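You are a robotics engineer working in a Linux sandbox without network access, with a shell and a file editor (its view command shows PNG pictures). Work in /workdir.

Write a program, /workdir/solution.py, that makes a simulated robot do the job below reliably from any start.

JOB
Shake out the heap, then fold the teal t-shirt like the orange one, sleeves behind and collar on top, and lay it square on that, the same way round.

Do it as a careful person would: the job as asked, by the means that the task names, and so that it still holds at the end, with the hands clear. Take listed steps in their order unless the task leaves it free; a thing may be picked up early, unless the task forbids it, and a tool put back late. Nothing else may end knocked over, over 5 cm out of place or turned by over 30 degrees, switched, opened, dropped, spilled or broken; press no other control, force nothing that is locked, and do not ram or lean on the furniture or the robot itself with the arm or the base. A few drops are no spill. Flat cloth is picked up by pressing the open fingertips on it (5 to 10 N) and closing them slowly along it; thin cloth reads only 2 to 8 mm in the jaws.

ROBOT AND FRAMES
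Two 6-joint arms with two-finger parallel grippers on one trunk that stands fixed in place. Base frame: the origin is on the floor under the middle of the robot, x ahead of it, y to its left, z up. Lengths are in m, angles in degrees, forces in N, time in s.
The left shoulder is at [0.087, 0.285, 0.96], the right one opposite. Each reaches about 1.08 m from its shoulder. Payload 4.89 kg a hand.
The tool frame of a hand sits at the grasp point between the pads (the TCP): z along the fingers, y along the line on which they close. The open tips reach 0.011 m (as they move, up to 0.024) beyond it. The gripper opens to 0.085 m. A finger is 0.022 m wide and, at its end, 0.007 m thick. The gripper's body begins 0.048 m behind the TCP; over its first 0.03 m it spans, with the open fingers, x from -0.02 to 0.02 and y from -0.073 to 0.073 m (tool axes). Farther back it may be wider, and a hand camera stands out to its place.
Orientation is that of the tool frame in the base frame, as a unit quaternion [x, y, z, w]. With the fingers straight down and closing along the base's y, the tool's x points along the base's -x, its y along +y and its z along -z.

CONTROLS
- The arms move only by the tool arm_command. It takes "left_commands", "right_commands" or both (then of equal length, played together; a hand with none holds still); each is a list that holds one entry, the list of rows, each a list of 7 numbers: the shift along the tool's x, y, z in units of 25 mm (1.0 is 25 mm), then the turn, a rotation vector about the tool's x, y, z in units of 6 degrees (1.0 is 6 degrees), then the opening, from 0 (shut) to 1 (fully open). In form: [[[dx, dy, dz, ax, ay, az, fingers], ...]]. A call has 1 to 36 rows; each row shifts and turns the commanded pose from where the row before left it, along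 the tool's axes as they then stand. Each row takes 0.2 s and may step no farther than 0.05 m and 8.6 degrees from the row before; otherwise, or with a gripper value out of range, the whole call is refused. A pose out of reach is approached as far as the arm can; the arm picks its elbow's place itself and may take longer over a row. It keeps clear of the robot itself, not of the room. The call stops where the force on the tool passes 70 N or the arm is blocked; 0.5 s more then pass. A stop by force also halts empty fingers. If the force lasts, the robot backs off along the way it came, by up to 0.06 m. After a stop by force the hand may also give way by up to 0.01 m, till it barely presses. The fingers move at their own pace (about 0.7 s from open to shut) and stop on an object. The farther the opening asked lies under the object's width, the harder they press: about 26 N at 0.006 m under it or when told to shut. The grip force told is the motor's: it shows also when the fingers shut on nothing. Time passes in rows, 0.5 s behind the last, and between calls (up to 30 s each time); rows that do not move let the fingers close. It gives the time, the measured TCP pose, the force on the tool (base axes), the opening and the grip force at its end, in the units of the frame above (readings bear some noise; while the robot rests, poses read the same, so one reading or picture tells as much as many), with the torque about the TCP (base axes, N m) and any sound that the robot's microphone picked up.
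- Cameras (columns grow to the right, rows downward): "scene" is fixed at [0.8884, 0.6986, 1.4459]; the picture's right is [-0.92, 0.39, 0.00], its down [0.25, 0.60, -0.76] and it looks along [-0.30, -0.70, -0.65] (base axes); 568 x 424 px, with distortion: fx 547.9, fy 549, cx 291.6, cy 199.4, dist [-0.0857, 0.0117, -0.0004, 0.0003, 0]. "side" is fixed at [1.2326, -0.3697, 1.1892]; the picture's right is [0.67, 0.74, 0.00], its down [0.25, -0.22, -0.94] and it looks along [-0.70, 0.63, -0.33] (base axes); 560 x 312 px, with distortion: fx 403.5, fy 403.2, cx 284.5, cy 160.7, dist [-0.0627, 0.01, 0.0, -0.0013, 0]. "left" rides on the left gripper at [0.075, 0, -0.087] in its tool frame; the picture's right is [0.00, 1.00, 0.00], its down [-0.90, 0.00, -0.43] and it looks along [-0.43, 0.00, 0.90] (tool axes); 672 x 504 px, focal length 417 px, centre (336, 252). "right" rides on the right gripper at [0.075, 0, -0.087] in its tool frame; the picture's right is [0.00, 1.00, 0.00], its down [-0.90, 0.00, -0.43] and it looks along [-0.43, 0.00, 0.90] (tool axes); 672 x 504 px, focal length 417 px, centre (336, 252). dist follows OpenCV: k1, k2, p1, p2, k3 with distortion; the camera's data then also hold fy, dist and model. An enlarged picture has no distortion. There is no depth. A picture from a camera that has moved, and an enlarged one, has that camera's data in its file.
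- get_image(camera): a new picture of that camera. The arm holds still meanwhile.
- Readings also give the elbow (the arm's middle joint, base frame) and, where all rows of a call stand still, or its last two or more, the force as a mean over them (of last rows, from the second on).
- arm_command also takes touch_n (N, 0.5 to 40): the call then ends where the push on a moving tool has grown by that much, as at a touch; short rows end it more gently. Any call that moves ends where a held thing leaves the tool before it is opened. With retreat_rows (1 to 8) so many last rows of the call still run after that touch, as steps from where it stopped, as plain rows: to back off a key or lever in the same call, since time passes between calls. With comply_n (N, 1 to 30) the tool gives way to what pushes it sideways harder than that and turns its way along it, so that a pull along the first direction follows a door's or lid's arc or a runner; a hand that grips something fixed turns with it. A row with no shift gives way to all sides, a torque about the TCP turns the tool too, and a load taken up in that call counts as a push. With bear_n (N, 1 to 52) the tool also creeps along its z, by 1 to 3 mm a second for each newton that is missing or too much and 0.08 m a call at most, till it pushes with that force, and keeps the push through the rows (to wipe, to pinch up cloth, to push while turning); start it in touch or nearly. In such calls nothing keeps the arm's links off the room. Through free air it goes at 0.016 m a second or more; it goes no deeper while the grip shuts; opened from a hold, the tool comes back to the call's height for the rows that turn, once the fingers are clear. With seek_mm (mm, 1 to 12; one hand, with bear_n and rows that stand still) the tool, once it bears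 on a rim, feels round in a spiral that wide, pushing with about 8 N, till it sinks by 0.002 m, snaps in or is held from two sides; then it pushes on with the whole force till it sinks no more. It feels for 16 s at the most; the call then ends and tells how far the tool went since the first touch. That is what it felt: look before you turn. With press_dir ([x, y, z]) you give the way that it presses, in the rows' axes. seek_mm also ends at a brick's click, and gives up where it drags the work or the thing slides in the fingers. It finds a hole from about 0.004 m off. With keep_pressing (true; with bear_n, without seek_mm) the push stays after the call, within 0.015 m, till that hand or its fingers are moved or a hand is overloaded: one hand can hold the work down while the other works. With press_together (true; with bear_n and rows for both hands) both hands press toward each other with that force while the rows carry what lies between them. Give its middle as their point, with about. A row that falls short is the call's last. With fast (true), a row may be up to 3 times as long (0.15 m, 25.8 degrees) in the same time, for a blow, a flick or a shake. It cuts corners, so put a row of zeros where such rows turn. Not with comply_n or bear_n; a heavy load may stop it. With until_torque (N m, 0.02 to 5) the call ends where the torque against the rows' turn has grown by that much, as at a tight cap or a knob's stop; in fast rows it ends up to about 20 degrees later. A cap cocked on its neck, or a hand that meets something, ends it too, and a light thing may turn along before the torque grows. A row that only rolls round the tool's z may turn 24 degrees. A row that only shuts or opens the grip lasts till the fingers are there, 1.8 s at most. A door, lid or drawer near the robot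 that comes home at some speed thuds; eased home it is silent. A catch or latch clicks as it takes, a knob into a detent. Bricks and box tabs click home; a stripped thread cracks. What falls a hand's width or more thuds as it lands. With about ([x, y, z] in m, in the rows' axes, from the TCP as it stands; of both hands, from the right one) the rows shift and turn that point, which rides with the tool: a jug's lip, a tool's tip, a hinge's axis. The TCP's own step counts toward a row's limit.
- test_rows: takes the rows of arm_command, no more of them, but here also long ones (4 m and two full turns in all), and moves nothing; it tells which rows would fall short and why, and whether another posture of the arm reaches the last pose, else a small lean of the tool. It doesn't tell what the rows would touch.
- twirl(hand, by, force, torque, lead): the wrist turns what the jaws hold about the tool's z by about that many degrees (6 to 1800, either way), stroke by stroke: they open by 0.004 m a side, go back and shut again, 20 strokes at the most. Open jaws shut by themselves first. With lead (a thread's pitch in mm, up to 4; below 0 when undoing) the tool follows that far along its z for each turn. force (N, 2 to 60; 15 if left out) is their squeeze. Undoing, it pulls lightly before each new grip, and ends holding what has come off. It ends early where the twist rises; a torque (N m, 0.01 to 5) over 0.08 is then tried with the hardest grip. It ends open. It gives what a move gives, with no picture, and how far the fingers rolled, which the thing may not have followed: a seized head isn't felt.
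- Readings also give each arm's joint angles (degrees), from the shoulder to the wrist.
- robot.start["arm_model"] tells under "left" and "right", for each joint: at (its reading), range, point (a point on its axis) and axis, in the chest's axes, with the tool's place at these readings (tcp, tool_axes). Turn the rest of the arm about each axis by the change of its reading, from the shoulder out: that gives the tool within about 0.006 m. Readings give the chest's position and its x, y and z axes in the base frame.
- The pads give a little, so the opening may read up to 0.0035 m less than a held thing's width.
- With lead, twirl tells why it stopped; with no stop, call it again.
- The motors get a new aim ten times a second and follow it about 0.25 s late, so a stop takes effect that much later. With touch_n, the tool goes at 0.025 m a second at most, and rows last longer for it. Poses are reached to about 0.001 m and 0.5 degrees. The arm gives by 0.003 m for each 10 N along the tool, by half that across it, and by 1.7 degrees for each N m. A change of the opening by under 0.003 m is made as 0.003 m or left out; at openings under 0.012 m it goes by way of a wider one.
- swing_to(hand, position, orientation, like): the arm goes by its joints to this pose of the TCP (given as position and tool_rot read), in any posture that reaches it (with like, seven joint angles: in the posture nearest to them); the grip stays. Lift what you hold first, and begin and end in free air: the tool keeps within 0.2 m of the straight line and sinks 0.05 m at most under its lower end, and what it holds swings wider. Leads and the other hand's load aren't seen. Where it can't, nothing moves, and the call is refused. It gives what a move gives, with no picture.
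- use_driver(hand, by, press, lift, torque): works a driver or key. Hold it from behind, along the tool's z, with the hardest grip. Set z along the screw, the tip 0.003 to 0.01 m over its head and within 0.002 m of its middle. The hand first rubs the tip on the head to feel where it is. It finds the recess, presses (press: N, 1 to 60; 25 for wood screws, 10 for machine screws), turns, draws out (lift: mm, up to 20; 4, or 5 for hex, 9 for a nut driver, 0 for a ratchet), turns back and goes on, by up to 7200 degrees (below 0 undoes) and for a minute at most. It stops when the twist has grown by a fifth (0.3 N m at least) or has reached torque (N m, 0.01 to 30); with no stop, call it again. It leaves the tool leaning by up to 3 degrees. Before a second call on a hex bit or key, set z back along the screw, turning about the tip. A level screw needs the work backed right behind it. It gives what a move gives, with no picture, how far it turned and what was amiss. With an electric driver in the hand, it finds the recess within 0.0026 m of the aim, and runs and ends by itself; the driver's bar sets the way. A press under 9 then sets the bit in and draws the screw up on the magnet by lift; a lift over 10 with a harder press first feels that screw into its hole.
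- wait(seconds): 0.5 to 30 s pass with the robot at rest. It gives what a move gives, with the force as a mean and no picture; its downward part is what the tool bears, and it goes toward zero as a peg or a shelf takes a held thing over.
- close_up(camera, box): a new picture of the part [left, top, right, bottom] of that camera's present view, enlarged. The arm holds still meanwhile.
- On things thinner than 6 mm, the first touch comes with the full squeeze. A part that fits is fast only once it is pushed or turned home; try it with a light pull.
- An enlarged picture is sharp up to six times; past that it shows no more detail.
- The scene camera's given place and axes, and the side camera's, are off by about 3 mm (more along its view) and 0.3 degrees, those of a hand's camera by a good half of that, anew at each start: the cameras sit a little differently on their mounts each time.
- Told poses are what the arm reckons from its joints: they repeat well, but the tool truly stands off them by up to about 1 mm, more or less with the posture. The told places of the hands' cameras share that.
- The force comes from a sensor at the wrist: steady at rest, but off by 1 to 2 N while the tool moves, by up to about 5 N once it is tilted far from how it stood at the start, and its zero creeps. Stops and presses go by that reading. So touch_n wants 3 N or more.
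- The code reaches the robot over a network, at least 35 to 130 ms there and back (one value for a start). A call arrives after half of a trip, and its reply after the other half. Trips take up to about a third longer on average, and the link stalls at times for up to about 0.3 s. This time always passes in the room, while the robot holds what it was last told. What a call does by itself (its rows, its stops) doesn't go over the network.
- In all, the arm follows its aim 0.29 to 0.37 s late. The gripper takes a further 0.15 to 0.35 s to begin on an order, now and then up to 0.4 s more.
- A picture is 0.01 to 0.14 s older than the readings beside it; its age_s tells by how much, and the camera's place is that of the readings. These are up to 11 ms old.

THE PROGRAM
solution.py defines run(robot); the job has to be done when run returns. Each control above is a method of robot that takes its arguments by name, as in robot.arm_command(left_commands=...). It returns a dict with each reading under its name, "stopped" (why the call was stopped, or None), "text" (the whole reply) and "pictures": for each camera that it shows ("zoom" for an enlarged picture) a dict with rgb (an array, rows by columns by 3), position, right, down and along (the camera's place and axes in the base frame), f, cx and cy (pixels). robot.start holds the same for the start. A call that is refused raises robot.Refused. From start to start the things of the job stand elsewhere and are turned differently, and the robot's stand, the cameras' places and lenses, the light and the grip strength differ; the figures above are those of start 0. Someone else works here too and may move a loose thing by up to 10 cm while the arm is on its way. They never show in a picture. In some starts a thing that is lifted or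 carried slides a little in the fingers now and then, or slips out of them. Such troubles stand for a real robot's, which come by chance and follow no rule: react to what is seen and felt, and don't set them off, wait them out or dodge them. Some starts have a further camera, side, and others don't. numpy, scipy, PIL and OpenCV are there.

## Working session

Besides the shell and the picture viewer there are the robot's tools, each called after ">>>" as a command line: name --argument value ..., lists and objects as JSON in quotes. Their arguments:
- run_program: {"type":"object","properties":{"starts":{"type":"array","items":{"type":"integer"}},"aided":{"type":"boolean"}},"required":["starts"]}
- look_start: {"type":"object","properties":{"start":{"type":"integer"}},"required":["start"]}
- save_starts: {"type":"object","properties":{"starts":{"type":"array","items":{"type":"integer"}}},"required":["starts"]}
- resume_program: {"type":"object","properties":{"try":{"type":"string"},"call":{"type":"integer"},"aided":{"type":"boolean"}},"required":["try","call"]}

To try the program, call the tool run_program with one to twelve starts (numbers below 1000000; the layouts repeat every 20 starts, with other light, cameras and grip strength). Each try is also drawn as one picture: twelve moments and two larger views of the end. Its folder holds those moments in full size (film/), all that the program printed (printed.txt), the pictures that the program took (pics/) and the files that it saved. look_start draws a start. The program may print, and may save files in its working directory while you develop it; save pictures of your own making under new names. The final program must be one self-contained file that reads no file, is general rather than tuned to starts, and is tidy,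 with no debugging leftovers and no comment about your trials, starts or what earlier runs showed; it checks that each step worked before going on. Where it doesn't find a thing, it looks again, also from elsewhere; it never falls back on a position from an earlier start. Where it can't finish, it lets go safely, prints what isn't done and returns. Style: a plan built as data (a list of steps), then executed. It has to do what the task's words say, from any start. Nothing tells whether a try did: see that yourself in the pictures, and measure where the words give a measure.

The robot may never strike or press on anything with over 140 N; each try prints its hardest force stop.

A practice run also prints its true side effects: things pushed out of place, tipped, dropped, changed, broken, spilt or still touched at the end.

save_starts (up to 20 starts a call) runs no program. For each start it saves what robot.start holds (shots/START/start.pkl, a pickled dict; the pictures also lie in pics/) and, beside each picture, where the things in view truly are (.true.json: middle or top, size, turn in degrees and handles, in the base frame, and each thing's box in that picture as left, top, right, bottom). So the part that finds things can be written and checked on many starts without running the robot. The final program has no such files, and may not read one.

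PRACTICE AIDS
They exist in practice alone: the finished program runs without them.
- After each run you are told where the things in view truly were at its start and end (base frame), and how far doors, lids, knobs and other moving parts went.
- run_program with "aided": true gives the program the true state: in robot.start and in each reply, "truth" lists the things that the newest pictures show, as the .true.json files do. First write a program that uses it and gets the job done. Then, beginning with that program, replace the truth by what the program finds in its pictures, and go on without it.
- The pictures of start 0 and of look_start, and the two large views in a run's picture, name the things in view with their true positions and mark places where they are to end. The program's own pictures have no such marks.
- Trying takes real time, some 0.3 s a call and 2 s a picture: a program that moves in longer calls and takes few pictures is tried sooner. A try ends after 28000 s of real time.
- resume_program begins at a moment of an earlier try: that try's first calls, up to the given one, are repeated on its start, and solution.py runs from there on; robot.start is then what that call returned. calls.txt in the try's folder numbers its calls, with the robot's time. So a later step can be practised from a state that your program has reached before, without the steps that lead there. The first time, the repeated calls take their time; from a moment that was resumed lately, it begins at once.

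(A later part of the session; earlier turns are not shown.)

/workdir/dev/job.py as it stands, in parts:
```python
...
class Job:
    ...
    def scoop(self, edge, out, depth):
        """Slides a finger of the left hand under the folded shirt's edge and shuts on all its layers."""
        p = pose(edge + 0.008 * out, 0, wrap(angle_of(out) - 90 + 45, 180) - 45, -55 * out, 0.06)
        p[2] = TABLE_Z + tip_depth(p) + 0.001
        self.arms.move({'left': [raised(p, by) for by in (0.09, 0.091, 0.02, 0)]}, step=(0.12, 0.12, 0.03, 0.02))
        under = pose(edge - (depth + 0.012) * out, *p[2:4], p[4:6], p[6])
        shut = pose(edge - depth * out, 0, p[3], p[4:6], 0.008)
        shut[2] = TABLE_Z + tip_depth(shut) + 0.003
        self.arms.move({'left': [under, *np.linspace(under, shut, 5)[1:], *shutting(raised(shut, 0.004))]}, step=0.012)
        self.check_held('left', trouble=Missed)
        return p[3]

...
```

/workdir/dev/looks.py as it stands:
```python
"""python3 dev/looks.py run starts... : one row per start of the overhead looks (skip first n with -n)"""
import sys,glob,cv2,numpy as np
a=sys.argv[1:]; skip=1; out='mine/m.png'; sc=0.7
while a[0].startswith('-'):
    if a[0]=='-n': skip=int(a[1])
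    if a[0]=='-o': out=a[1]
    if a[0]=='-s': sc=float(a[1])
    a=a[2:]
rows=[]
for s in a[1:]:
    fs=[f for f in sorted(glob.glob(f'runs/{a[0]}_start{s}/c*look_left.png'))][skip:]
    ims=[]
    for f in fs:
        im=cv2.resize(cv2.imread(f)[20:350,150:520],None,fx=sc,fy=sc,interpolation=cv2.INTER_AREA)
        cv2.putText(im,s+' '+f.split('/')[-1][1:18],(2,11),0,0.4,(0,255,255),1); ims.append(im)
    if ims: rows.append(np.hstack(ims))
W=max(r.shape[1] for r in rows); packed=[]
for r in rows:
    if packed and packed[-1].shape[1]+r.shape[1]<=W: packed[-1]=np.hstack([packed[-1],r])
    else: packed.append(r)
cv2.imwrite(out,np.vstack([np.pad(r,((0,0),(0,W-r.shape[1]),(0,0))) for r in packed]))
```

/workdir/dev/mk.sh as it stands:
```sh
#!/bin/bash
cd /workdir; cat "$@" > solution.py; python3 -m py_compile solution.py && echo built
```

```bash
cd /workdir; for k in 9 7 2 19; do echo == $k; python3 mine/t6.py $k 2>&1 | grep -A1 '!!\|TROUBLE\|Error\|result' | cut -c1-170 | head -40; done; python3 mine/t6.py 9 2>&1 | grep -v PIC | tail -22 | cut -c1-150
```

```text
== 9
   !! jump left 0 [0.605 0.27  1.064] [ 7.  6.  9. 48.  5. 37.]
25 30.4/1 shake_out.take_lowest | L 607,167,1011 o85.0 F0,0,0 | R 760,50,1480 o3.0 F0,0,0 
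--
   !! jump left 5 [0.655 0.16  1.315] [  1.  18. -40. -29.  -1.  16.]
44 68.0/3 spread.look | L 655,160,1315 o85.0 F0,0,0 | R 550,-200,1000 o85.0 F0,0,0 
--
   !! jump left 5 [0.655 0.16  1.315] [  1.  18. -40. -29.  -1.  16.]
54 89.8/4 spread.look | L 655,160,1315 o85.0 F0,0,0 | R 550,-200,1000 o85.0 F0,0,0 
--
   !! reach left 11 [0.798 0.585 1.009] 0.0053 [ -23.   37.   60.   97.   90. -175.]
   !! reach left 12 [0.799 0.614 1.009] 0.0287 [ -23.   39.   57.   96.   92. -175.]
   !! reach left 13 [0.801 0.642 1.008] 0.0519 [ -24.   41.   54.   94.   94. -175.]
   !! reach left 14 [0.803 0.67  1.008] 0.0751 [ -25.   43.   49.   92.   96. -175.]
   !! reach left 15 [0.804 0.699 1.008] 0.0981 [ -26.   46.   44.   88.   98. -175.]
   !! reach left 16 [0.806 0.727 1.008] 0.1208 [ -27.   50.   37.   84.  101. -175.]
   !! reach left 17 [0.808 0.756 1.007] 0.1434 [ -28.   55.   28.   79.  103. -175.]
   !! reach left 18 [0.81  0.784 1.007] 0.1657 [ -28.   63.   13.   69.  105. -175.]
   !! reach left 19 [0.807 0.773 0.99 ] 0.1605 [ -27.   58.   25.   77.  108. -175.]
   !! reach left 20 [0.805 0.761 0.974] 0.1552 [ -26.   56.   33.   83.  111. -175.]
   !! reach left 21 [0.803 0.75  0.957] 0.1498 [ -24.   54.   39.   87.  114. -175.]
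   !! reach left 22 [0.799 0.731 0.94 ] 0.1406 [ -22.   52.   46.   93.  118. -175.]
   !! reach left 23 [0.795 0.711 0.924] 0.1311 [ -20.   51.   53.   98.  123. -175.]
   !! reach left 24 [0.792 0.692 0.907] 0.1216 [ -17.   50.   58.  103.  127. -175.]
   !! reach left 25 [0.788 0.673 0.89 ] 0.112 [ -15.   50.   63.  108.  132. -175.]
   !! reach left 26 [0.784 0.654 0.873] 0.1024 [ -13.   50.   68.  113.  137. -175.]
   !! reach left 27 [0.78  0.635 0.857] 0.0928 [ -11.   51.   71.  117.  141. -175.]
   !! reach left 28 [0.777 0.615 0.84 ] 0.0833 [  -8.   52.   75.  122.  146. -175.]
   !! reach left 29 [0.774 0.601 0.825] 0.0776 [  -7.   53.   76.  125.  148. -175.]
   !! reach left 30 [0.771 0.586 0.811] 0.0719 [  -6.   55.   78.  128.  150. -175.]
84 153.8/7 lay_on_pile.carry | L 771,586,811 o3.0 F0,0,0 | R 561,-27,911 o85.0 F0,0,0 
--
   !! reach left 0 [0.771 0.584 0.812] 0.0716 [  -6.   54.   78.  128.  150. -175.]
   !! reach left 1 [0.77  0.583 0.813] 0.0712 [  -6.   54.   78.  128.  150. -175.]
   !! reach left 2 [0.77  0.582 0.814] 0.0709 [  -5.   54.   78.  128.  150. -175.]
   !! reach left 3 [0.77  0.58  0.815] 0.0705 [  -5.   54.   79.  128.  150. -175.]
   !! reach left 4 [0.765 0.558 0.831] 0.0647 [  -4.   51.   81.  127.  149. -175.]
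   !! reach left 5 [0.765 0.558 0.856] 0.0647 [  -4.   49.   80.  125.  149. -175.]
   !! reach left 6 [0.765 0.558 0.881] 0.0647 [  -4.   47.   80.  122.  149. -175.]
86 155.8/7 lay_on_pile.let_go | L 765,558,881 o35.0 F0,0,0 | R 561,-27,911 o85.0 F0,0,0 
   !! reach left 0 [0.755 0.558 0.921] 0.0965 [  -3.   45.   74.  101.  150. -175.]
== 7
   !! jump left 0 [0.605 0.27  1.064] [ 7.  6.  9. 48.  5. 37.]
25 30.4/1 shake_out.take_lowest | L 607,167,1011 o85.0 F0,0,0 | R 760,50,1480 o3.0 F0,0,0 
--
   !! jump left 5 [0.655 0.16  1.315] [  1.  18. -40. -29.  -1.  16.]
44 68.0/3 spread.look | L 655,160,1315 o85.0 F0,0,0 | R 550,-200,1000 o85.0 F0,0,0 
--
   !! jump left 5 [0.655 0.16  1.315] [  1.  18. -40. -29.  -1.  16.]
54 89.8/4 spread.look | L 655,160,1315 o85.0 F0,0,0 | R 550,-200,1000 o85.0 F0,0,0 
--
    result [-0.019, -0.031, 27.0, 0.218, 0.194]
   !! jump left 0 [0.623 0.583 1.219] [ -6. -18.  41.  33.  -6.  -6.]
96 164.2/8 run.lay_on_pile | L 558,629,1026 o85.0 F0,0,0 | R 550,-200,1000 o85.0 F0,0,0 
== 2
   !! jump left 0 [0.605 0.27  1.064] [ 7.  6.  9. 48.  5. 37.]
25 30.4/1 shake_out.take_lowest | L 607,167,1011 o85.0 F0,0,0 | R 760,50,1480 o3.0 F0,0,0 
--
   !! jump left 5 [0.655 0.16  1.315] [  1.  18. -40. -29.  -1.  16.]
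44 68.0/3 spread.look | L 655,160,1315 o85.0 F0,0,0 | R 550,-200,1000 o85.0 F0,0,0 
--
   !! jump left 5 [0.655 0.16  1.315] [  1.  18. -40. -29.  -1.  16.]
54 89.8/4 spread.look | L 655,160,1315 o85.0 F0,0,0 | R 550,-200,1000 o85.0 F0,0,0 
--
    result [0.001, -0.034, -11.5, 0.219, 0.194]
   !! jump left 0 [0.616 0.584 1.219] [ -7. -18.  42.  33.  -6.  -6.]
96 162.8/7 run.lay_on_pile | L 538,633,1026 o85.0 F0,0,0 | R 550,-200,1000 o85.0 F0,0,0 
== 19
   !! jump left 0 [0.605 0.27  1.064] [ 7.  6.  9. 48.  5. 37.]
25 30.4/1 shake_out.take_lowest | L 607,167,1011 o85.0 F0,0,0 | R 760,50,1480 o3.0 F0,0,0 
--
   !! jump left 5 [0.655 0.16  1.315] [  1.  18. -40. -29.  -1.  16.]
44 68.0/3 spread.look | L 655,160,1315 o85.0 F0,0,0 | R 550,-200,1000 o85.0 F0,0,0 
--
   !! jump left 5 [0.655 0.16  1.315] [  1.  18. -40. -29.  -1.  16.]
54 89.8/4 spread.look | L 655,160,1315 o85.0 F0,0,0 | R 550,-200,1000 o85.0 F0,0,0 
--
    result [-0.038, 0.066, -28.0, 0.218, 0.194]
   !! jump left 0 [0.629 0.551 1.219] [ -3. -18.  41.  34.  -6.  -2.]
96 163.4/8 run.lay_on_pile | L 577,532,1026 o85.0 F0,0,0 | R 550,-200,1000 o85.0 F0,0,0 
   !! reach left 3 [0.77  0.58  0.815] 0.0705 [  -5.   54.   79.  128.  150. -175.]
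   !! reach left 4 [0.765 0.558 0.831] 0.0647 [  -4.   51.   81.  127.  149. -175.]
   !! reach left 5 [0.765 0.558 0.856] 0.0647 [  -4.   49.   80.  125.  149. -175.]
   !! reach left 6 [0.765 0.558 0.881] 0.0647 [  -4.   47.   80.  122.  149. -175.]
86 155.8/7 lay_on_pile.let_go | L 765,558,881 o35.0 F0,0,0 | R 561,-27,911 o85.0 F0,0,0 
   !! reach left 0 [0.755 0.558 0.921] 0.0965 [  -3.   45.   74.  101.  150. -175.]
   !! reach left 1 [0.745 0.558 0.96 ] 0.1301 [  -2.   45.   68.   81.  153. -175.]
   !! reach left 2 [0.735 0.558 0.999] 0.1634 [  -1.   46.   63.   61.  159. -175.]
   !! reach left 3 [0.725 0.559 1.039] 0.193 [  -1.   44.   63.   40.  169. -175.]
   !! reach left 4 [0.715 0.559 1.078] 0.2183 [  -1.   45.   56.   18.  170. -175.]
   !! reach left 5 [0.705 0.559 1.118] 0.2434 [  -1.   48.   47.   -4.  170. -175.]
   !! reach left 6 [0.695 0.559 1.157] 0.2678 [  -1.   50.   40.  -25.  170. -175.]
   !! reach left 7 [0.685 0.559 1.197] 0.291 [  -2.   52.   35.  -46.  170. -175.]
   !! reach left 8 [0.675 0.56  1.236] 0.3125 [  -2.   52.   33.  -65.  170. -175.]
   !! reach left 9 [0.665 0.56  1.276] 0.3357 [  -1.   45.   45.  -66.  170. -175.]
   !! reach left 10 [0.655 0.56  1.315] 0.3649 [  -0.   40.   53.  -66.  170. -175.]
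87 158.6/7 lay_on_pile.look | L 655,560,1315 o85.0 F0,0,0 | R 550,-200,1000 o85.0 F0,0,0 
    result [-0.023, -0.062, 11.0, 0.218, 0.194]
   !! reach left 0 [0.624 0.593 1.219] 0.3543 [  -4.   42.   61.  -66.  170. -175.]
   !! reach left 1 [0.594 0.627 1.122] 0.3555 [  -5.   44.   79.  -66.  170. -146.]
   !! reach left 2 [0.563 0.66  1.026] 0.353 [  -6.   50.   93.  -66.  170. -111.]
89 159.8/8 run.lay_on_pile | L 563,660,1026 o85.0 F0,0,0 | R 550,-200,1000 o85.0 F0,0,0 
```

```bash
cd /workdir; sed -i 's/wrap(angle_of(out) - 90 + 45, 180) - 45, -55/wrap(angle_of(out) - 110, 180) + 20, -55/' dev/job.py; dev/mk.sh dev/core.py dev/job.py dev/hooks.py dev/e6.py; for k in 9 14; do python3 mine/t6.py $k 2>&1 | grep '!! [rac]\|TROUBLE\|Error\|result' | cut -c1-170 | head; done; python3 mine/t6.py 9 2>&1 | grep -v PIC | tail -18 | cut -c1-150
```

```text
built
    result [-0.023, -0.062, 11.0, 0.218, 0.194]
    result [-0.02, -0.009, -12.0, 0.218, 0.194]
67 119.0/5 fold_over.let_go | L 668,239,861 o30.0 F0,0,0 | R 737,-79,866 o30.0 F0,0,0 
68 121.4/5 fold_over.look | L 655,160,1315 o85.0 F0,0,0 | R 550,-200,1000 o85.0 F0,0,0 
70 123.8/6 v_half.pinch | L 790,-80,771 o34.0 F0,0,0 | R 642,-78,774 o34.0 F0,0,0 
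71 126.8/6 v_half.pinch | L 793,-80,771 o3.0 F0,0,0 | R 645,-78,774 o3.0 F0,0,0 
72 130.8/6 v_half.fold_over | L 798,330,788 o3.0 F0,0,0 | R 650,334,783 o3.0 F0,0,0 
73 132.8/6 fold_over.let_go | L 798,348,869 o30.0 F0,0,0 | R 630,334,862 o30.0 F0,0,0 
74 134.4/6 fold_over.look | L 655,160,1315 o85.0 F0,0,0 | R 550,-200,1000 o85.0 F0,0,0 
    bundle [0.717, 0.244, 90.0, 0.238, 0.212]
76 135.8/6 lay_on_pile.find_pile | L 655,560,1315 o85.0 F0,0,0 | R 550,-200,1000 o85.0 F0,0,0 
78 138.8/6 lay_on_pile.scoop | L 603,240,781 o60.0 F0,0,0 | R 550,-200,1000 o85.0 F0,0,0 
79 142.2/7 lay_on_pile.scoop | L 645,240,767 o3.0 F0,0,0 | R 550,-200,1000 o85.0 F0,0,0 
81 147.0/7 run.lay_on_pile | L 777,244,1012 o3.0 F0,0,0 | R 561,-27,911 o85.0 F0,0,0 
84 153.8/7 lay_on_pile.carry | L 771,586,811 o3.0 F0,0,0 | R 561,-27,911 o85.0 F0,0,0 
86 155.8/7 lay_on_pile.let_go | L 765,558,881 o35.0 F0,0,0 | R 561,-27,911 o85.0 F0,0,0 
87 157.6/7 lay_on_pile.look | L 655,560,1315 o85.0 F0,0,0 | R 550,-200,1000 o85.0 F0,0,0 
    result [-0.023, -0.062, 11.0, 0.218, 0.194]
   !! jump left 0 [0.624 0.593 1.219] [ -7. -17.  40.  33.  -6.  -6.]
89 158.8/7 run.lay_on_pile | L 563,660,1026 o85.0 F0,0,0 | R 550,-200,1000 o85.0 F0,0,0 
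```

>>> run_program --starts '[2,5,7,9,11,13,14,19,0,1,4,6]' --aided true

```text
start 2: the program ran to its end; ended at 190 s after 89 calls; force stops 0; side effects: none; picture: runs/010_start2/film.png
truly, at the start (base frame, m): teal t-shirt middle [0.799, 0.24, 0.775], its own corners (two of the hem, then the upper outer ends) [[0.718, 0.245, 0.742], [0.794, 0.263, 0.741], [0.816, 0.142, 0.741], [0.738, 0.313, 0.744]], the middle of its top edge [0.89, 0.187, 0.741], 17% lying open; green lead plug middle [0.633, -0.169, 0.746], turned -1.0 degrees; white lead plug middle [0.669, -0.219, 0.746], turned -1.0 degrees; red lead plug middle [0.705, -0.239, 0.746], turned -1.0 degrees; blue lead plug middle [0.777, -0.269, 0.746], turned -1.0 degrees; folded orange t-shirt middle [0.767, 0.633, 0.775], turned -78.0 degrees; black lead plug middle [0.741, -0.329, 0.746], turned -1.0 degrees; folded grey t-shirt middle [0.77, 0.637, 0.754], turned -80.0 degrees; laundry tray middle [0.771, 0.634, 0.746], turned -79.0 degrees
truly, at the end (base frame, m): teal t-shirt middle [0.764, 0.622, 0.795], its own corners (two of the hem, then the upper outer ends) [[0.805, 0.683, 0.791], [0.841, 0.503, 0.743], [0.861, 0.569, 0.796], [0.807, 0.698, 0.786]], the middle of its top edge [0.851, 0.644, 0.787], 31% lying open; green lead plug middle [0.633, -0.169, 0.746], turned -1.0 degrees; white lead plug middle [0.669, -0.219, 0.746], turned -1.0 degrees; red lead plug middle [0.705, -0.239, 0.746], turned -1.0 degrees; black lead plug middle [0.741, -0.329, 0.746], turned -1.0 degrees; folded orange t-shirt middle [0.767, 0.633, 0.775], turned -78.0 degrees; blue lead plug middle [0.777, -0.269, 0.746], turned -1.0 degrees; folded grey t-shirt middle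 [0.77, 0.637, 0.754], turned -80.0 degrees; laundry tray middle [0.771, 0.634, 0.746], turned -79.0 degrees

start 5: the program ran to its end; ended at 219 s after 107 calls; force stops 0; side effects: te tee is still touched; picture: runs/010_start5/film.png
truly, at the start (base frame, m): teal t-shirt middle [0.799, 0.24, 0.775], its own corners (two of the hem, then the upper outer ends) [[0.718, 0.245, 0.742], [0.794, 0.263, 0.741], [0.816, 0.142, 0.741], [0.738, 0.313, 0.744]], the middle of its top edge [0.89, 0.187, 0.741], 17% lying open; green lead plug middle [0.633, -0.169, 0.746], turned -1.0 degrees; white lead plug middle [0.669, -0.219, 0.746], turned -1.0 degrees; red lead plug middle [0.705, -0.239, 0.746], turned -1.0 degrees; blue lead plug middle [0.777, -0.269, 0.746], turned -1.0 degrees; black lead plug middle [0.741, -0.329, 0.746], turned -1.0 degrees; folded orange t-shirt middle [0.766, 0.626, 0.775], turned -81.0 degrees; folded grey t-shirt middle [0.769, 0.63, 0.754], turned -83.0 degrees; laundry tray middle [0.77, 0.627, 0.746], turned -82.0 degrees
truly, at the end (base frame, m): teal t-shirt middle [0.77, 0.126, 0.75], its own corners (two of the hem, then the upper outer ends) [[0.596, 0.068, 0.741], [0.875, -0.115, 0.742], [0.606, 0.006, 0.743], [0.857, 0.392, 0.747]], the middle of its top edge [0.682, 0.255, 0.743], 50% lying open; blue lead plug middle [0.776, -0.269, 0.746], turned -178.0 degrees; green lead plug middle [0.593, -0.17, 0.746], turned -179.0 degrees; red lead plug middle [0.689, -0.239, 0.746], turned -180.0 degrees; white lead plug middle [0.653, -0.227, 0.746], turned 167.0 degrees; black lead plug middle [0.741, -0.329, 0.746], turned -1.0 degrees; wiring chart middle [1.016, -0.5, 0.873], turned -90.0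 degrees

start 7: the program ran to its end; ended at 216 s after 98 calls; force stops 0; side effects: none; picture: runs/010_start7/film.png
truly, at the start (base frame, m): teal t-shirt middle [0.799, 0.24, 0.775], its own corners (two of the hem, then the upper outer ends) [[0.718, 0.245, 0.742], [0.794, 0.263, 0.741], [0.816, 0.142, 0.741], [0.738, 0.313, 0.744]], the middle of its top edge [0.89, 0.188, 0.741], 17% lying open; green lead plug middle [0.633, -0.169, 0.746], turned -1.0 degrees; white lead plug middle [0.669, -0.219, 0.746], turned -1.0 degrees; red lead plug middle [0.705, -0.239, 0.746], turned -1.0 degrees; blue lead plug middle [0.777, -0.269, 0.746], turned -1.0 degrees; black lead plug middle [0.741, -0.329, 0.746], turned -1.0 degrees; folded orange t-shirt middle [0.788, 0.628, 0.775], turned -116.0 degrees; folded grey t-shirt middle [0.792, 0.63, 0.754], turned -118.0 degrees; laundry tray middle [0.792, 0.627, 0.746], turned -117.0 degrees
truly, at the end (base frame, m): teal t-shirt middle [0.75, 0.13, 0.746], its own corners (two of the hem, then the upper outer ends) [[0.724, -0.124, 0.742], [0.783, -0.119, 0.742], [0.708, 0.259, 0.741], [0.781, 0.251, 0.745]], the middle of its top edge [0.748, 0.349, 0.742], 55% lying open; green lead plug middle [0.633, -0.169, 0.746], turned -1.0 degrees; white lead plug middle [0.669, -0.219, 0.746], turned -1.0 degrees; red lead plug middle [0.705, -0.239, 0.746], turned -1.0 degrees; black lead plug middle [0.741, -0.329, 0.746], turned -1.0 degrees; blue lead plug middle [0.777, -0.269, 0.746], turned -1.0 degrees

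start 9: the program ran to its end; ended at 217 s after 103 calls; force stops 0; side effects: te tee is still touched; picture: runs/010_start9/film.png
truly, at the start (base frame, m): teal t-shirt middle [0.799, 0.24, 0.775], its own corners (two of the hem, then the upper outer ends) [[0.718, 0.245, 0.742], [0.794, 0.263, 0.741], [0.816, 0.142, 0.741], [0.738, 0.313, 0.744]], the middle of its top edge [0.89, 0.187, 0.741], 17% lying open; green lead plug middle [0.633, -0.169, 0.746], turned -1.0 degrees; white lead plug middle [0.669, -0.219, 0.746], turned -1.0 degrees; folded orange t-shirt middle [0.79, 0.661, 0.775], turned -99.0 degrees; red lead plug middle [0.705, -0.239, 0.746], turned -1.0 degrees; folded grey t-shirt middle [0.794, 0.664, 0.754], turned -101.0 degrees; laundry tray middle [0.795, 0.661, 0.746], turned -100.0 degrees; blue lead plug middle [0.777, -0.269, 0.746], turned -1.0 degrees; black lead plug middle [0.741, -0.329, 0.746], turned -1.0 degrees
truly, at the end (base frame, m): teal t-shirt middle [0.795, 0.067, 1.287], its own corners (two of the hem, then the upper outer ends) [[0.78, 0.085, 1.177], [0.838, 0.129, 1.112], [0.798, 0.063, 1.152], [0.737, 0.037, 1.308]], the middle of its top edge [0.842, 0.084, 1.333], 12% lying open

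start 11: the program ran to its end; ended at 221 s after 93 calls; force stops 0; side effects: te tee is still touched; picture: runs/010_start11/film.png
truly, at the start (base frame, m): teal t-shirt middle [0.799, 0.24, 0.775], its own corners (two of the hem, then the upper outer ends) [[0.718, 0.245, 0.742], [0.794, 0.263, 0.741], [0.816, 0.142, 0.741], [0.738, 0.313, 0.744]], the middle of its top edge [0.89, 0.187, 0.741], 17% lying open; green lead plug middle [0.633, -0.169, 0.746], turned -1.0 degrees; white lead plug middle [0.669, -0.219, 0.746], turned -1.0 degrees; red lead plug middle [0.705, -0.239, 0.746], turned -1.0 degrees; folded orange t-shirt middle [0.786, 0.628, 0.775], turned -103.0 degrees; folded grey t-shirt middle [0.79, 0.631, 0.754], turned -105.0 degrees; laundry tray middle [0.79, 0.628, 0.746], turned -104.0 degrees; blue lead plug middle [0.777, -0.269, 0.746], turned -1.0 degrees; black lead plug middle [0.741, -0.329, 0.746], turned -1.0 degrees
truly, at the end (base frame, m): teal t-shirt middle [0.754, 0.141, 0.747], its own corners (two of the hem, then the upper outer ends) [[0.73, -0.082, 0.741], [0.802, -0.088, 0.742], [0.71, 0.247, 0.741], [0.799, 0.263, 0.745]], the middle of its top edge [0.748, 0.342, 0.742], 48% lying open; green lead plug middle [0.623, -0.169, 0.746], turned -180.0 degrees; white lead plug middle [0.669, -0.219, 0.746], turned -1.0 degrees; red lead plug middle [0.705, -0.239, 0.746], turned -1.0 degrees; blue lead plug middle [0.777, -0.269, 0.746], turned -1.0 degrees

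start 13: the program ran to its end; ended at 215 s after 98 calls; force stops 1, the hardest at 70 N; side effects: none; picture: runs/010_start13/film.png
truly, at the start (base frame, m): teal t-shirt middle [0.799, 0.24, 0.775], its own corners (two of the hem, then the upper outer ends) [[0.718, 0.245, 0.742], [0.794, 0.263, 0.741], [0.816, 0.142, 0.741], [0.738, 0.313, 0.744]], the middle of its top edge [0.89, 0.187, 0.741], 17% lying open; green lead plug middle [0.633, -0.169, 0.746], turned -1.0 degrees; white lead plug middle [0.669, -0.219, 0.746], turned -1.0 degrees; red lead plug middle [0.705, -0.239, 0.746], turned -1.0 degrees; blue lead plug middle [0.777, -0.269, 0.746], turned -1.0 degrees; black lead plug middle [0.741, -0.329, 0.746], turned -1.0 degrees; folded orange t-shirt middle [0.758, 0.591, 0.775], turned -83.0 degrees; folded grey t-shirt middle [0.761, 0.595, 0.754], turned -85.0 degrees; laundry tray middle [0.762, 0.593, 0.746], turned -84.0 degrees
truly, at the end (base frame, m): teal t-shirt middle [0.741, 0.133, 0.747], its own corners (two of the hem, then the upper outer ends) [[0.71, -0.122, 0.744], [0.786, -0.116, 0.741], [0.715, 0.266, 0.741], [0.765, 0.252, 0.745]], the middle of its top edge [0.742, 0.347, 0.75], 54% lying open; green lead plug middle [0.633, -0.169, 0.746], turned -1.0 degrees; white lead plug middle [0.669, -0.219, 0.746], turned -1.0 degrees; red lead plug middle [0.705, -0.239, 0.746], turned -1.0 degrees; black lead plug middle [0.741, -0.329, 0.746], turned -1.0 degrees; blue lead plug middle [0.777, -0.269, 0.746], turned -1.0 degrees

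start 14: the program ran to its end; ended at 213 s after 82 calls; force stops 0; side effects: none; picture: runs/010_start14/film.png
truly, at the start (base frame, m): teal t-shirt middle [0.799, 0.24, 0.775], its own corners (two of the hem, then the upper outer ends) [[0.718, 0.245, 0.742], [0.794, 0.263, 0.741], [0.816, 0.142, 0.741], [0.738, 0.313, 0.744]], the middle of its top edge [0.89, 0.187, 0.741], 17% lying open; green lead plug middle [0.633, -0.169, 0.746], turned -1.0 degrees; white lead plug middle [0.669, -0.219, 0.746], turned -1.0 degrees; red lead plug middle [0.705, -0.239, 0.746], turned -1.0 degrees; folded orange t-shirt middle [0.786, 0.61, 0.775], turned -78.0 degrees; folded grey t-shirt middle [0.788, 0.614, 0.754], turned -79.0 degrees; laundry tray middle [0.789, 0.612, 0.746], turned -79.0 degrees; blue lead plug middle [0.777, -0.269, 0.746], turned -1.0 degrees; black lead plug middle [0.741, -0.329, 0.746], turned -1.0 degrees
truly, at the end (base frame, m): teal t-shirt middle [0.765, 0.599, 0.811], its own corners (two of the hem, then the upper outer ends) [[0.842, 0.614, 0.792], [0.852, 0.599, 0.791], [0.759, 0.663, 0.816], [0.738, 0.512, 0.788]], the middle of its top edge [0.834, 0.661, 0.815], 16% lying open; green lead plug middle [0.633, -0.169, 0.746], turned -1.0 degrees; white lead plug middle [0.669, -0.219, 0.746], turned -1.0 degrees; red lead plug middle [0.705, -0.239, 0.746], turned -1.0 degrees; folded orange t-shirt middle [0.786, 0.608, 0.775], turned -78.0 degrees; black lead plug middle [0.741, -0.329, 0.746], turned -1.0 degrees; blue lead plug middle [0.777, -0.269, 0.746], turned -1.0 degrees; folded grey t-shirt middle [0.789, 0.612, 0.754], turned -79.0 degrees; laundry tray middle [0.79, 0.61, 0.746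], turned -78.0 degrees

start 19: the program ran to its end; ended at 198 s after 89 calls; force stops 0; side effects: none; picture: runs/010_start19/film.png
truly, at the start (base frame, m): teal t-shirt middle [0.799, 0.24, 0.775], its own corners (two of the hem, then the upper outer ends) [[0.718, 0.245, 0.742], [0.794, 0.263, 0.741], [0.816, 0.142, 0.741], [0.738, 0.313, 0.744]], the middle of its top edge [0.89, 0.187, 0.741], 17% lying open; green lead plug middle [0.633, -0.169, 0.746], turned -1.0 degrees; folded orange t-shirt middle [0.803, 0.536, 0.775], turned -62.0 degrees; white lead plug middle [0.669, -0.219, 0.746], turned -1.0 degrees; folded grey t-shirt middle [0.804, 0.541, 0.754], turned -63.0 degrees; laundry tray middle [0.806, 0.538, 0.746], turned -63.0 degrees; red lead plug middle [0.705, -0.239, 0.746], turned -1.0 degrees; blue lead plug middle [0.777, -0.269, 0.746], turned -1.0 degrees; black lead plug middle [0.741, -0.329, 0.746], turned -1.0 degrees
truly, at the end (base frame, m): teal t-shirt middle [0.811, 0.511, 0.797], its own corners (two of the hem, then the upper outer ends) [[0.772, 0.649, 0.778], [0.91, 0.471, 0.77], [0.913, 0.449, 0.791], [0.823, 0.61, 0.805]], the middle of its top edge [0.911, 0.548, 0.787], 32% lying open; green lead plug middle [0.633, -0.169, 0.746], turned -1.0 degrees; white lead plug middle [0.669, -0.219, 0.746], turned -1.0 degrees; red lead plug middle [0.705, -0.239, 0.746], turned -1.0 degrees; folded orange t-shirt middle [0.803, 0.536, 0.775], turned -62.0 degrees; black lead plug middle [0.741, -0.329, 0.746], turned -1.0 degrees; blue lead plug middle [0.777, -0.269, 0.746], turned -1.0 degrees; folded grey t-shirt middle [0.804, 0.541, 0.754], turned -63.0 degrees; laundry tray middle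 [0.806, 0.538, 0.746], turned -63.0 degrees

start 0: the program ran to its end; ended at 216 s after 168 calls; force stops 0; side effects: te tee is still touched; picture: runs/010_start0/film.png
truly, at the start (base frame, m): teal t-shirt middle [0.781, 0.22, 0.775], its own corners (two of the hem, then the upper outer ends) [[0.862, 0.215, 0.742], [0.786, 0.197, 0.741], [0.764, 0.318, 0.741], [0.842, 0.147, 0.744]], the middle of its top edge [0.69, 0.273, 0.741], 17% lying open; green lead plug middle [0.633, -0.169, 0.746], turned -1.0 degrees; white lead plug middle [0.669, -0.219, 0.746], turned -1.0 degrees; red lead plug middle [0.705, -0.239, 0.746], turned -1.0 degrees; folded orange t-shirt middle [0.784, 0.542, 0.775], turned -102.0 degrees; blue lead plug middle [0.777, -0.269, 0.746], turned -1.0 degrees; black lead plug middle [0.741, -0.329, 0.746], turned -1.0 degrees; folded grey t-shirt middle [0.788, 0.545, 0.754], turned -103.0 degrees; laundry tray middle [0.788, 0.542, 0.746], turned -102.0 degrees
truly, at the end (base frame, m): teal t-shirt middle [0.808, 0.069, 1.4], its own corners (two of the hem, then the upper outer ends) [[0.874, 0.115, 1.324], [0.83, 0.043, 1.392], [0.838, 0.116, 1.291], [0.799, -0.008, 1.257]], the middle of its top edge [0.802, 0.123, 1.285], 12% lying open; folded orange t-shirt middle [0.784, 0.542, 0.775], turned -102.0 degrees; folded grey t-shirt middle [0.788, 0.545, 0.754], turned -103.0 degrees

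start 1: the program ran to its end; ended at 224 s after 126 calls; force stops 0; side effects: te tee is still touched; picture: runs/010_start1/film.png
truly, at the start (base frame, m): teal t-shirt middle [0.781, 0.22, 0.775], its own corners (two of the hem, then the upper outer ends) [[0.862, 0.215, 0.742], [0.786, 0.197, 0.741], [0.764, 0.318, 0.741], [0.842, 0.147, 0.744]], the middle of its top edge [0.69, 0.273, 0.741], 17% lying open; green lead plug middle [0.633, -0.169, 0.746], turned -1.0 degrees; white lead plug middle [0.669, -0.219, 0.746], turned -1.0 degrees; red lead plug middle [0.705, -0.239, 0.746], turned -1.0 degrees; folded orange t-shirt middle [0.777, 0.54, 0.775], turned -96.0 degrees; folded grey t-shirt middle [0.781, 0.544, 0.754], turned -97.0 degrees; laundry tray middle [0.781, 0.541, 0.746], turned -96.0 degrees; blue lead plug middle [0.777, -0.269, 0.746], turned -1.0 degrees
truly, at the end (base frame, m): teal t-shirt middle [0.72, 0.117, 0.743], its own corners (two of the hem, then the upper outer ends) [[0.555, -0.07, 0.664], [0.733, -0.095, 0.741], [0.988, 0.172, 0.745], [0.573, 0.249, 0.738]], the middle of its top edge [0.773, 0.311, 0.742], 71% lying open; green lead plug middle [0.633, -0.169, 0.746], turned -1.0 degrees; white lead plug middle [0.669, -0.219, 0.746], turned -1.0 degrees; red lead plug middle [0.705, -0.239, 0.746], turned -1.0 degrees; blue lead plug middle [0.777, -0.269, 0.746], turned -1.0 degrees; black lead plug middle [0.741, -0.329, 0.746], turned -1.0 degrees; folded orange t-shirt middle [0.777, 0.54, 0.775], turned -96.0 degrees; laundry tray middle [0.781, 0.541, 0.746], turned -96.0 degrees; folded grey t-shirt middle [0.781, 0.544, 0.754], turned -97.0 degrees

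start 4: the program ran to its end; ended at 219 s after 90 calls; force stops 0; side effects: te tee is still touched; picture: runs/010_start4/film.png
truly, at the start (base frame, m): teal t-shirt middle [0.781, 0.22, 0.775], its own corners (two of the hem, then the upper outer ends) [[0.862, 0.215, 0.742], [0.786, 0.197, 0.741], [0.764, 0.318, 0.741], [0.842, 0.147, 0.744]], the middle of its top edge [0.69, 0.273, 0.741], 17% lying open; green lead plug middle [0.633, -0.169, 0.746], turned -1.0 degrees; white lead plug middle [0.669, -0.219, 0.746], turned -1.0 degrees; red lead plug middle [0.705, -0.239, 0.746], turned -1.0 degrees; folded orange t-shirt middle [0.794, 0.573, 0.775], turned -110.0 degrees; folded grey t-shirt middle [0.798, 0.576, 0.754], turned -111.0 degrees; laundry tray middle [0.798, 0.573, 0.746], turned -110.0 degrees; blue lead plug middle [0.777, -0.269, 0.746], turned -1.0 degrees
truly, at the end (base frame, m): teal t-shirt middle [0.714, 0.128, 0.747], its own corners (two of the hem, then the upper outer ends) [[0.78, -0.115, 0.754], [0.692, -0.119, 0.752], [0.768, 0.257, 0.751], [0.656, 0.222, 0.756]], the middle of its top edge [0.699, 0.346, 0.742], 50% lying open; green lead plug middle [0.633, -0.169, 0.746], turned -1.0 degrees; white lead plug middle [0.669, -0.219, 0.746], turned -1.0 degrees; red lead plug middle [0.705, -0.239, 0.746], turned -1.0 degrees; blue lead plug middle [0.777, -0.269, 0.746], turned -1.0 degrees; black lead plug middle [0.741, -0.329, 0.746], turned -1.0 degrees

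start 6: the program ran to its end; ended at 218 s after 108 calls; force stops 0; side effects: te tee is still touched; picture: runs/010_start6/film.png
truly, at the start (base frame, m): teal t-shirt middle [0.781, 0.22, 0.775], its own corners (two of the hem, then the upper outer ends) [[0.862, 0.215, 0.742], [0.786, 0.197, 0.741], [0.764, 0.318, 0.741], [0.842, 0.147, 0.744]], the middle of its top edge [0.69, 0.273, 0.741], 17% lying open; green lead plug middle [0.633, -0.169, 0.746], turned -1.0 degrees; white lead plug middle [0.669, -0.219, 0.746], turned -1.0 degrees; red lead plug middle [0.705, -0.239, 0.746], turned -1.0 degrees; blue lead plug middle [0.777, -0.269, 0.746], turned -1.0 degrees; black lead plug middle [0.741, -0.329, 0.746], turned -1.0 degrees; folded orange t-shirt middle [0.79, 0.581, 0.775], turned -73.0 degrees; folded grey t-shirt middle [0.792, 0.586, 0.754], turned -75.0 degrees
truly, at the end (base frame, m): teal t-shirt middle [0.679, 0.123, 0.748], its own corners (two of the hem, then the upper outer ends) [[0.881, 0.084, 0.742], [0.751, 0.323, 0.742], [0.743, 0.259, 0.741], [0.579, -0.152, 0.741]], the middle of its top edge [0.754, 0.066, 0.741], 54% lying open; green lead plug middle [0.633, -0.169, 0.746], turned 0.0 degrees; white lead plug middle [0.669, -0.219, 0.746], turned -1.0 degrees; red lead plug middle [0.705, -0.239, 0.746], turned -1.0 degrees; black lead plug middle [0.741, -0.329, 0.746], turned -1.0 degrees; blue lead plug middle [0.777, -0.269, 0.746], turned -1.0 degrees
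```

```bash
cd /workdir; cat > dev/brief.py <<'E'
import sys,re
for s in sys.argv[2:]:
    out=[]; t=''
    for l in open(f'runs/{sys.argv[1]}_start{s}/log.txt'):
        m=re.match(r'(\d+) ([\d.]+)/(\d+) (\S+)',l)
        if m:
            t=f'#{m[1]}@{float(m[2]):.0f}'; last=m[3]
            if 'pinch' in m[4] or 'scoop' in m[4]:
                o=re.findall(r' o([\d.]+)',l)
                if min(map(float,o))<15: out.append('p'+'/'.join(x if float(x)<15 else '-' for x in o))
        elif l.startswith('TROUBLE'): out.append(f'\n   !{t} '+l[8:75].strip())
        elif l.startswith('    length'): out.append('L'+l.split()[1])
        elif l.startswith('    slack'): out.append('s%d'%(1000*float(l.split()[1])))
        elif l.startswith('    fit'):
            w=l.split(); f='f%s(a%s%s)'%(w[-5],w[-3][1:],'U' if int(w[-1])>250 else '')
            if not out or out[-1]!=f: out.append(f)
        elif l.split()[0] in('bundle','result','strip'): out.append(t+' '+l.strip())
    print('==',s,' '.join(out),t,last)
E
python3 dev/brief.py 010 2 5 7 9 11 13 14 19 0 1 4 6; python3 dev/looks.py -s 0.55 010 2 5 7 9 11 13 14 19 1 4 6
```

```text
== 2 f10.7(a.031) L0.227 L0.461 f7.5(a.096) p-/3.2 p3.7/3.2 s57 f3.8(a.141) p3.2/6.4 s33 f3.6(a.144U) p3.2/3.2 s43 p3.7/3.2 p8.0/8.5 #73@167 bundle [0.746, 0.14, 0.0, 0.234, 0.294] p4.4/- #86@188 result [0.003, -0.009, -5.0, 0.228, 0.282] #88@190 2587
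== 5 f10.7(a.029) L0.226 L0.465 f7.5(a.047) 
   !#26@50 Trouble('no sleeve lies free') f6.6(a.05) p-/1.9 L0.358 L0.406 L0.423 L0.493 f9.1(a.111) 
   !#69@132 Trouble('no sleeve lies free') f5.7(a.052) p-/4.4 L0.405 L0.428 L0.471 f3.4(a.089) p-/1.9 p6.3/1.9 
   !#107@219 TimeUp() #107@219 3262
== 7 f10.5(a.03) L0.235 L0.478 f3.7(a.1) p-/2.4 p3.6/2.4 s59 f7.0(a.129) p3.6/7.6 s20 f9.1(a.135U) 
   !#46@101 Trouble('no sleeve lies free') f4.1(a.135U) p3.2/- L0.469 f2.9(a.086) p-/3.6 p3.6/3.6 s59 f2.3(a.161U) p4.0/4.0 s33 p3.6/8.8 
   !#98@216 TimeUp() #98@216 3017
== 9 f10.7(a.03) L0.228 L0.471 f8.1(a.087) p-/1.4 p7.9/1.4 s39 f8.8(a.087) 
   !#36@75 Trouble('no sleeve lies free') f7.7(a.087) p3.2/- L0.464 f3.0(a.073) 
   !#54@111 Trouble('no sleeve lies free') f3.5(a.074) p-/6.1 L0.314 L0.388 L0.495 f10.8(a.074) 
   !#89@185 Trouble('no sleeve lies free') f7.5(a.074) p-/5.8 L0.401 
   !#103@217 TimeUp() #103@217 2939
== 11 f10.6(a.03) L0.222 L0.463 f6.0(a.054) 
   !#26@48 Trouble('no sleeve lies free') f5.4(a.054) p-/3.2 L0.329 L0.459 f7.4(a.091) p-/3.2 p6.9/3.2 s59 f4.7(a.146) p2.8/4.3 s50 f3.6(a.147U) p3.2/3.2 s39 p3.6/4.1 p6.4/6.0 
   !#93@220 TimeUp() #93@220 2979
== 13 f10.7(a.029) L0.24 L0.49 f3.8(a.101) p-/3.6 p4.8/3.6 s38 f3.7(a.125) p3.2/6.4 s2 
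   !#45@96 Trouble('stopped in row 2 (left hand): the force on the tool passed f3.3(a.118U) p2.8/- L0.469 
   !#58@120 Trouble('stopped in row 16 (right hand): the held thing left the to L0.482 f2.8(a.09U) p-/3.2 p2.8/3.2 s59 f3.2(a.154U) p3.2/4.0 s41 p3.6/3.2 
   !#98@215 TimeUp() #98@215 2815
== 14 f10.6(a.03) L0.231 L0.464 f5.8(a.091) p-/2.1 p3.9/2.1 s59 f2.0(a.159) p3.2/6.9 s59 f3.3(a.164U) p3.2/6.4 s33 f4.9(a.14) p5.3/4.4 p7.6/6.4 #66@183 bundle [0.709, 0.264, 92.0, 0.251, 0.213] p7.1/- #79@211 result [-0.005, -0.01, 12.0, 0.178, 0.181] #81@213 2856
== 19 f10.6(a.03) L0.229 L0.467 f4.8(a.098) p-/3.6 p3.6/3.6 s49 f6.8(a.113) p3.2/6.5 s10 f4.4(a.138U) p3.6/8.3 s41 p3.6/4.0 p8.3/6.5 #73@172 bundle [0.764, 0.135, 1.5, 0.257, 0.272] p6.1/- #86@196 result [0.005, -0.002, -9.0, 0.238, 0.274] #88@198 2576
== 0 f10.5(a.03) 
   !#27@36 Trouble('the lowest tip of the hanging shirt could not be taken') 
   !#49@64 Trouble('the lowest tip of the hanging shirt could not be taken') 
   !#71@94 Trouble('the lowest tip of the hanging shirt could not be taken') 
   !#93@120 Trouble('the lowest tip of the hanging shirt could not be taken') 
   !#115@148 Trouble('the lowest tip of the hanging shirt could not be taken') 
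   !#137@176 Trouble('the lowest tip of the hanging shirt could not be taken') 
   !#159@204 Trouble('the lowest tip of the hanging shirt could not be taken') 
   !#168@216 TimeUp() #168@216 4243
== 1 f10.7(a.029) 
   !#27@36 Trouble('the lowest tip of the hanging shirt could not be taken') 
   !#49@63 Trouble('the lowest tip of the hanging shirt could not be taken') L0.209 L0.528 
   !#73@97 Trouble('stopped in row 6 (left hand): the held thing left the tool L0.466 f8.2(a.071) 
   !#86@124 Trouble('no sleeve lies free') f5.1(a.071) p-/1.7 L0.406 L0.455 f3.7(a.083) p-/3.1 p3.1/3.1 s58 f7.2(a.129U) p3.1/4.5 
   !#126@224 TimeUp() #126@224 3208
== 4 f10.5(a.029) L0.211 L0.46 f7.9(a.06) 
   !#26@45 Trouble('no sleeve lies free') f7.1(a.06) p-/1.9 L0.475 f9.8(a.105U) 
   !#45@93 Trouble('no sleeve lies free') f3.3(a.106U) p3.3/- L0.489 f4.5(a.093) p-/3.3 p3.3/3.3 s60 f3.4(a.142U) p3.7/3.7 s59 f5.6(a.135) p6.3/6.7 p7.0/7.0 
   !#90@218 TimeUp() #90@218 2828
== 6 f10.5(a.029) 
   !#13@20 Trouble('stopped in row 10 (left hand): the held thing left the too L0.216 
   !#22@33 Trouble('stopped in row 7 (left hand): the held thing left the tool f8.4(a.058U) p-/3.2 L0.366 L0.482 f8.4(a.096U) p-/2.4 p3.2/2.4 s59 f6.1(a.125U) p3.2/0.9 s34 
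   !#64@134 Trouble('stopped in row 9 (right hand): the held thing left the too L0.442 L0.474 f8.2(a.115U) p-/2.7 p2.4/2.7 s59 f7.7(a.098) p2.7/0.0 
   !#98@202 Missed('the right hand holds no cloth') f9.6(a.097) 
   !#102@207 Trouble('no sleeve lies free') f5.7(a.097) p3.2/- 
   !#108@218 TimeUp() #108@218 2874
```

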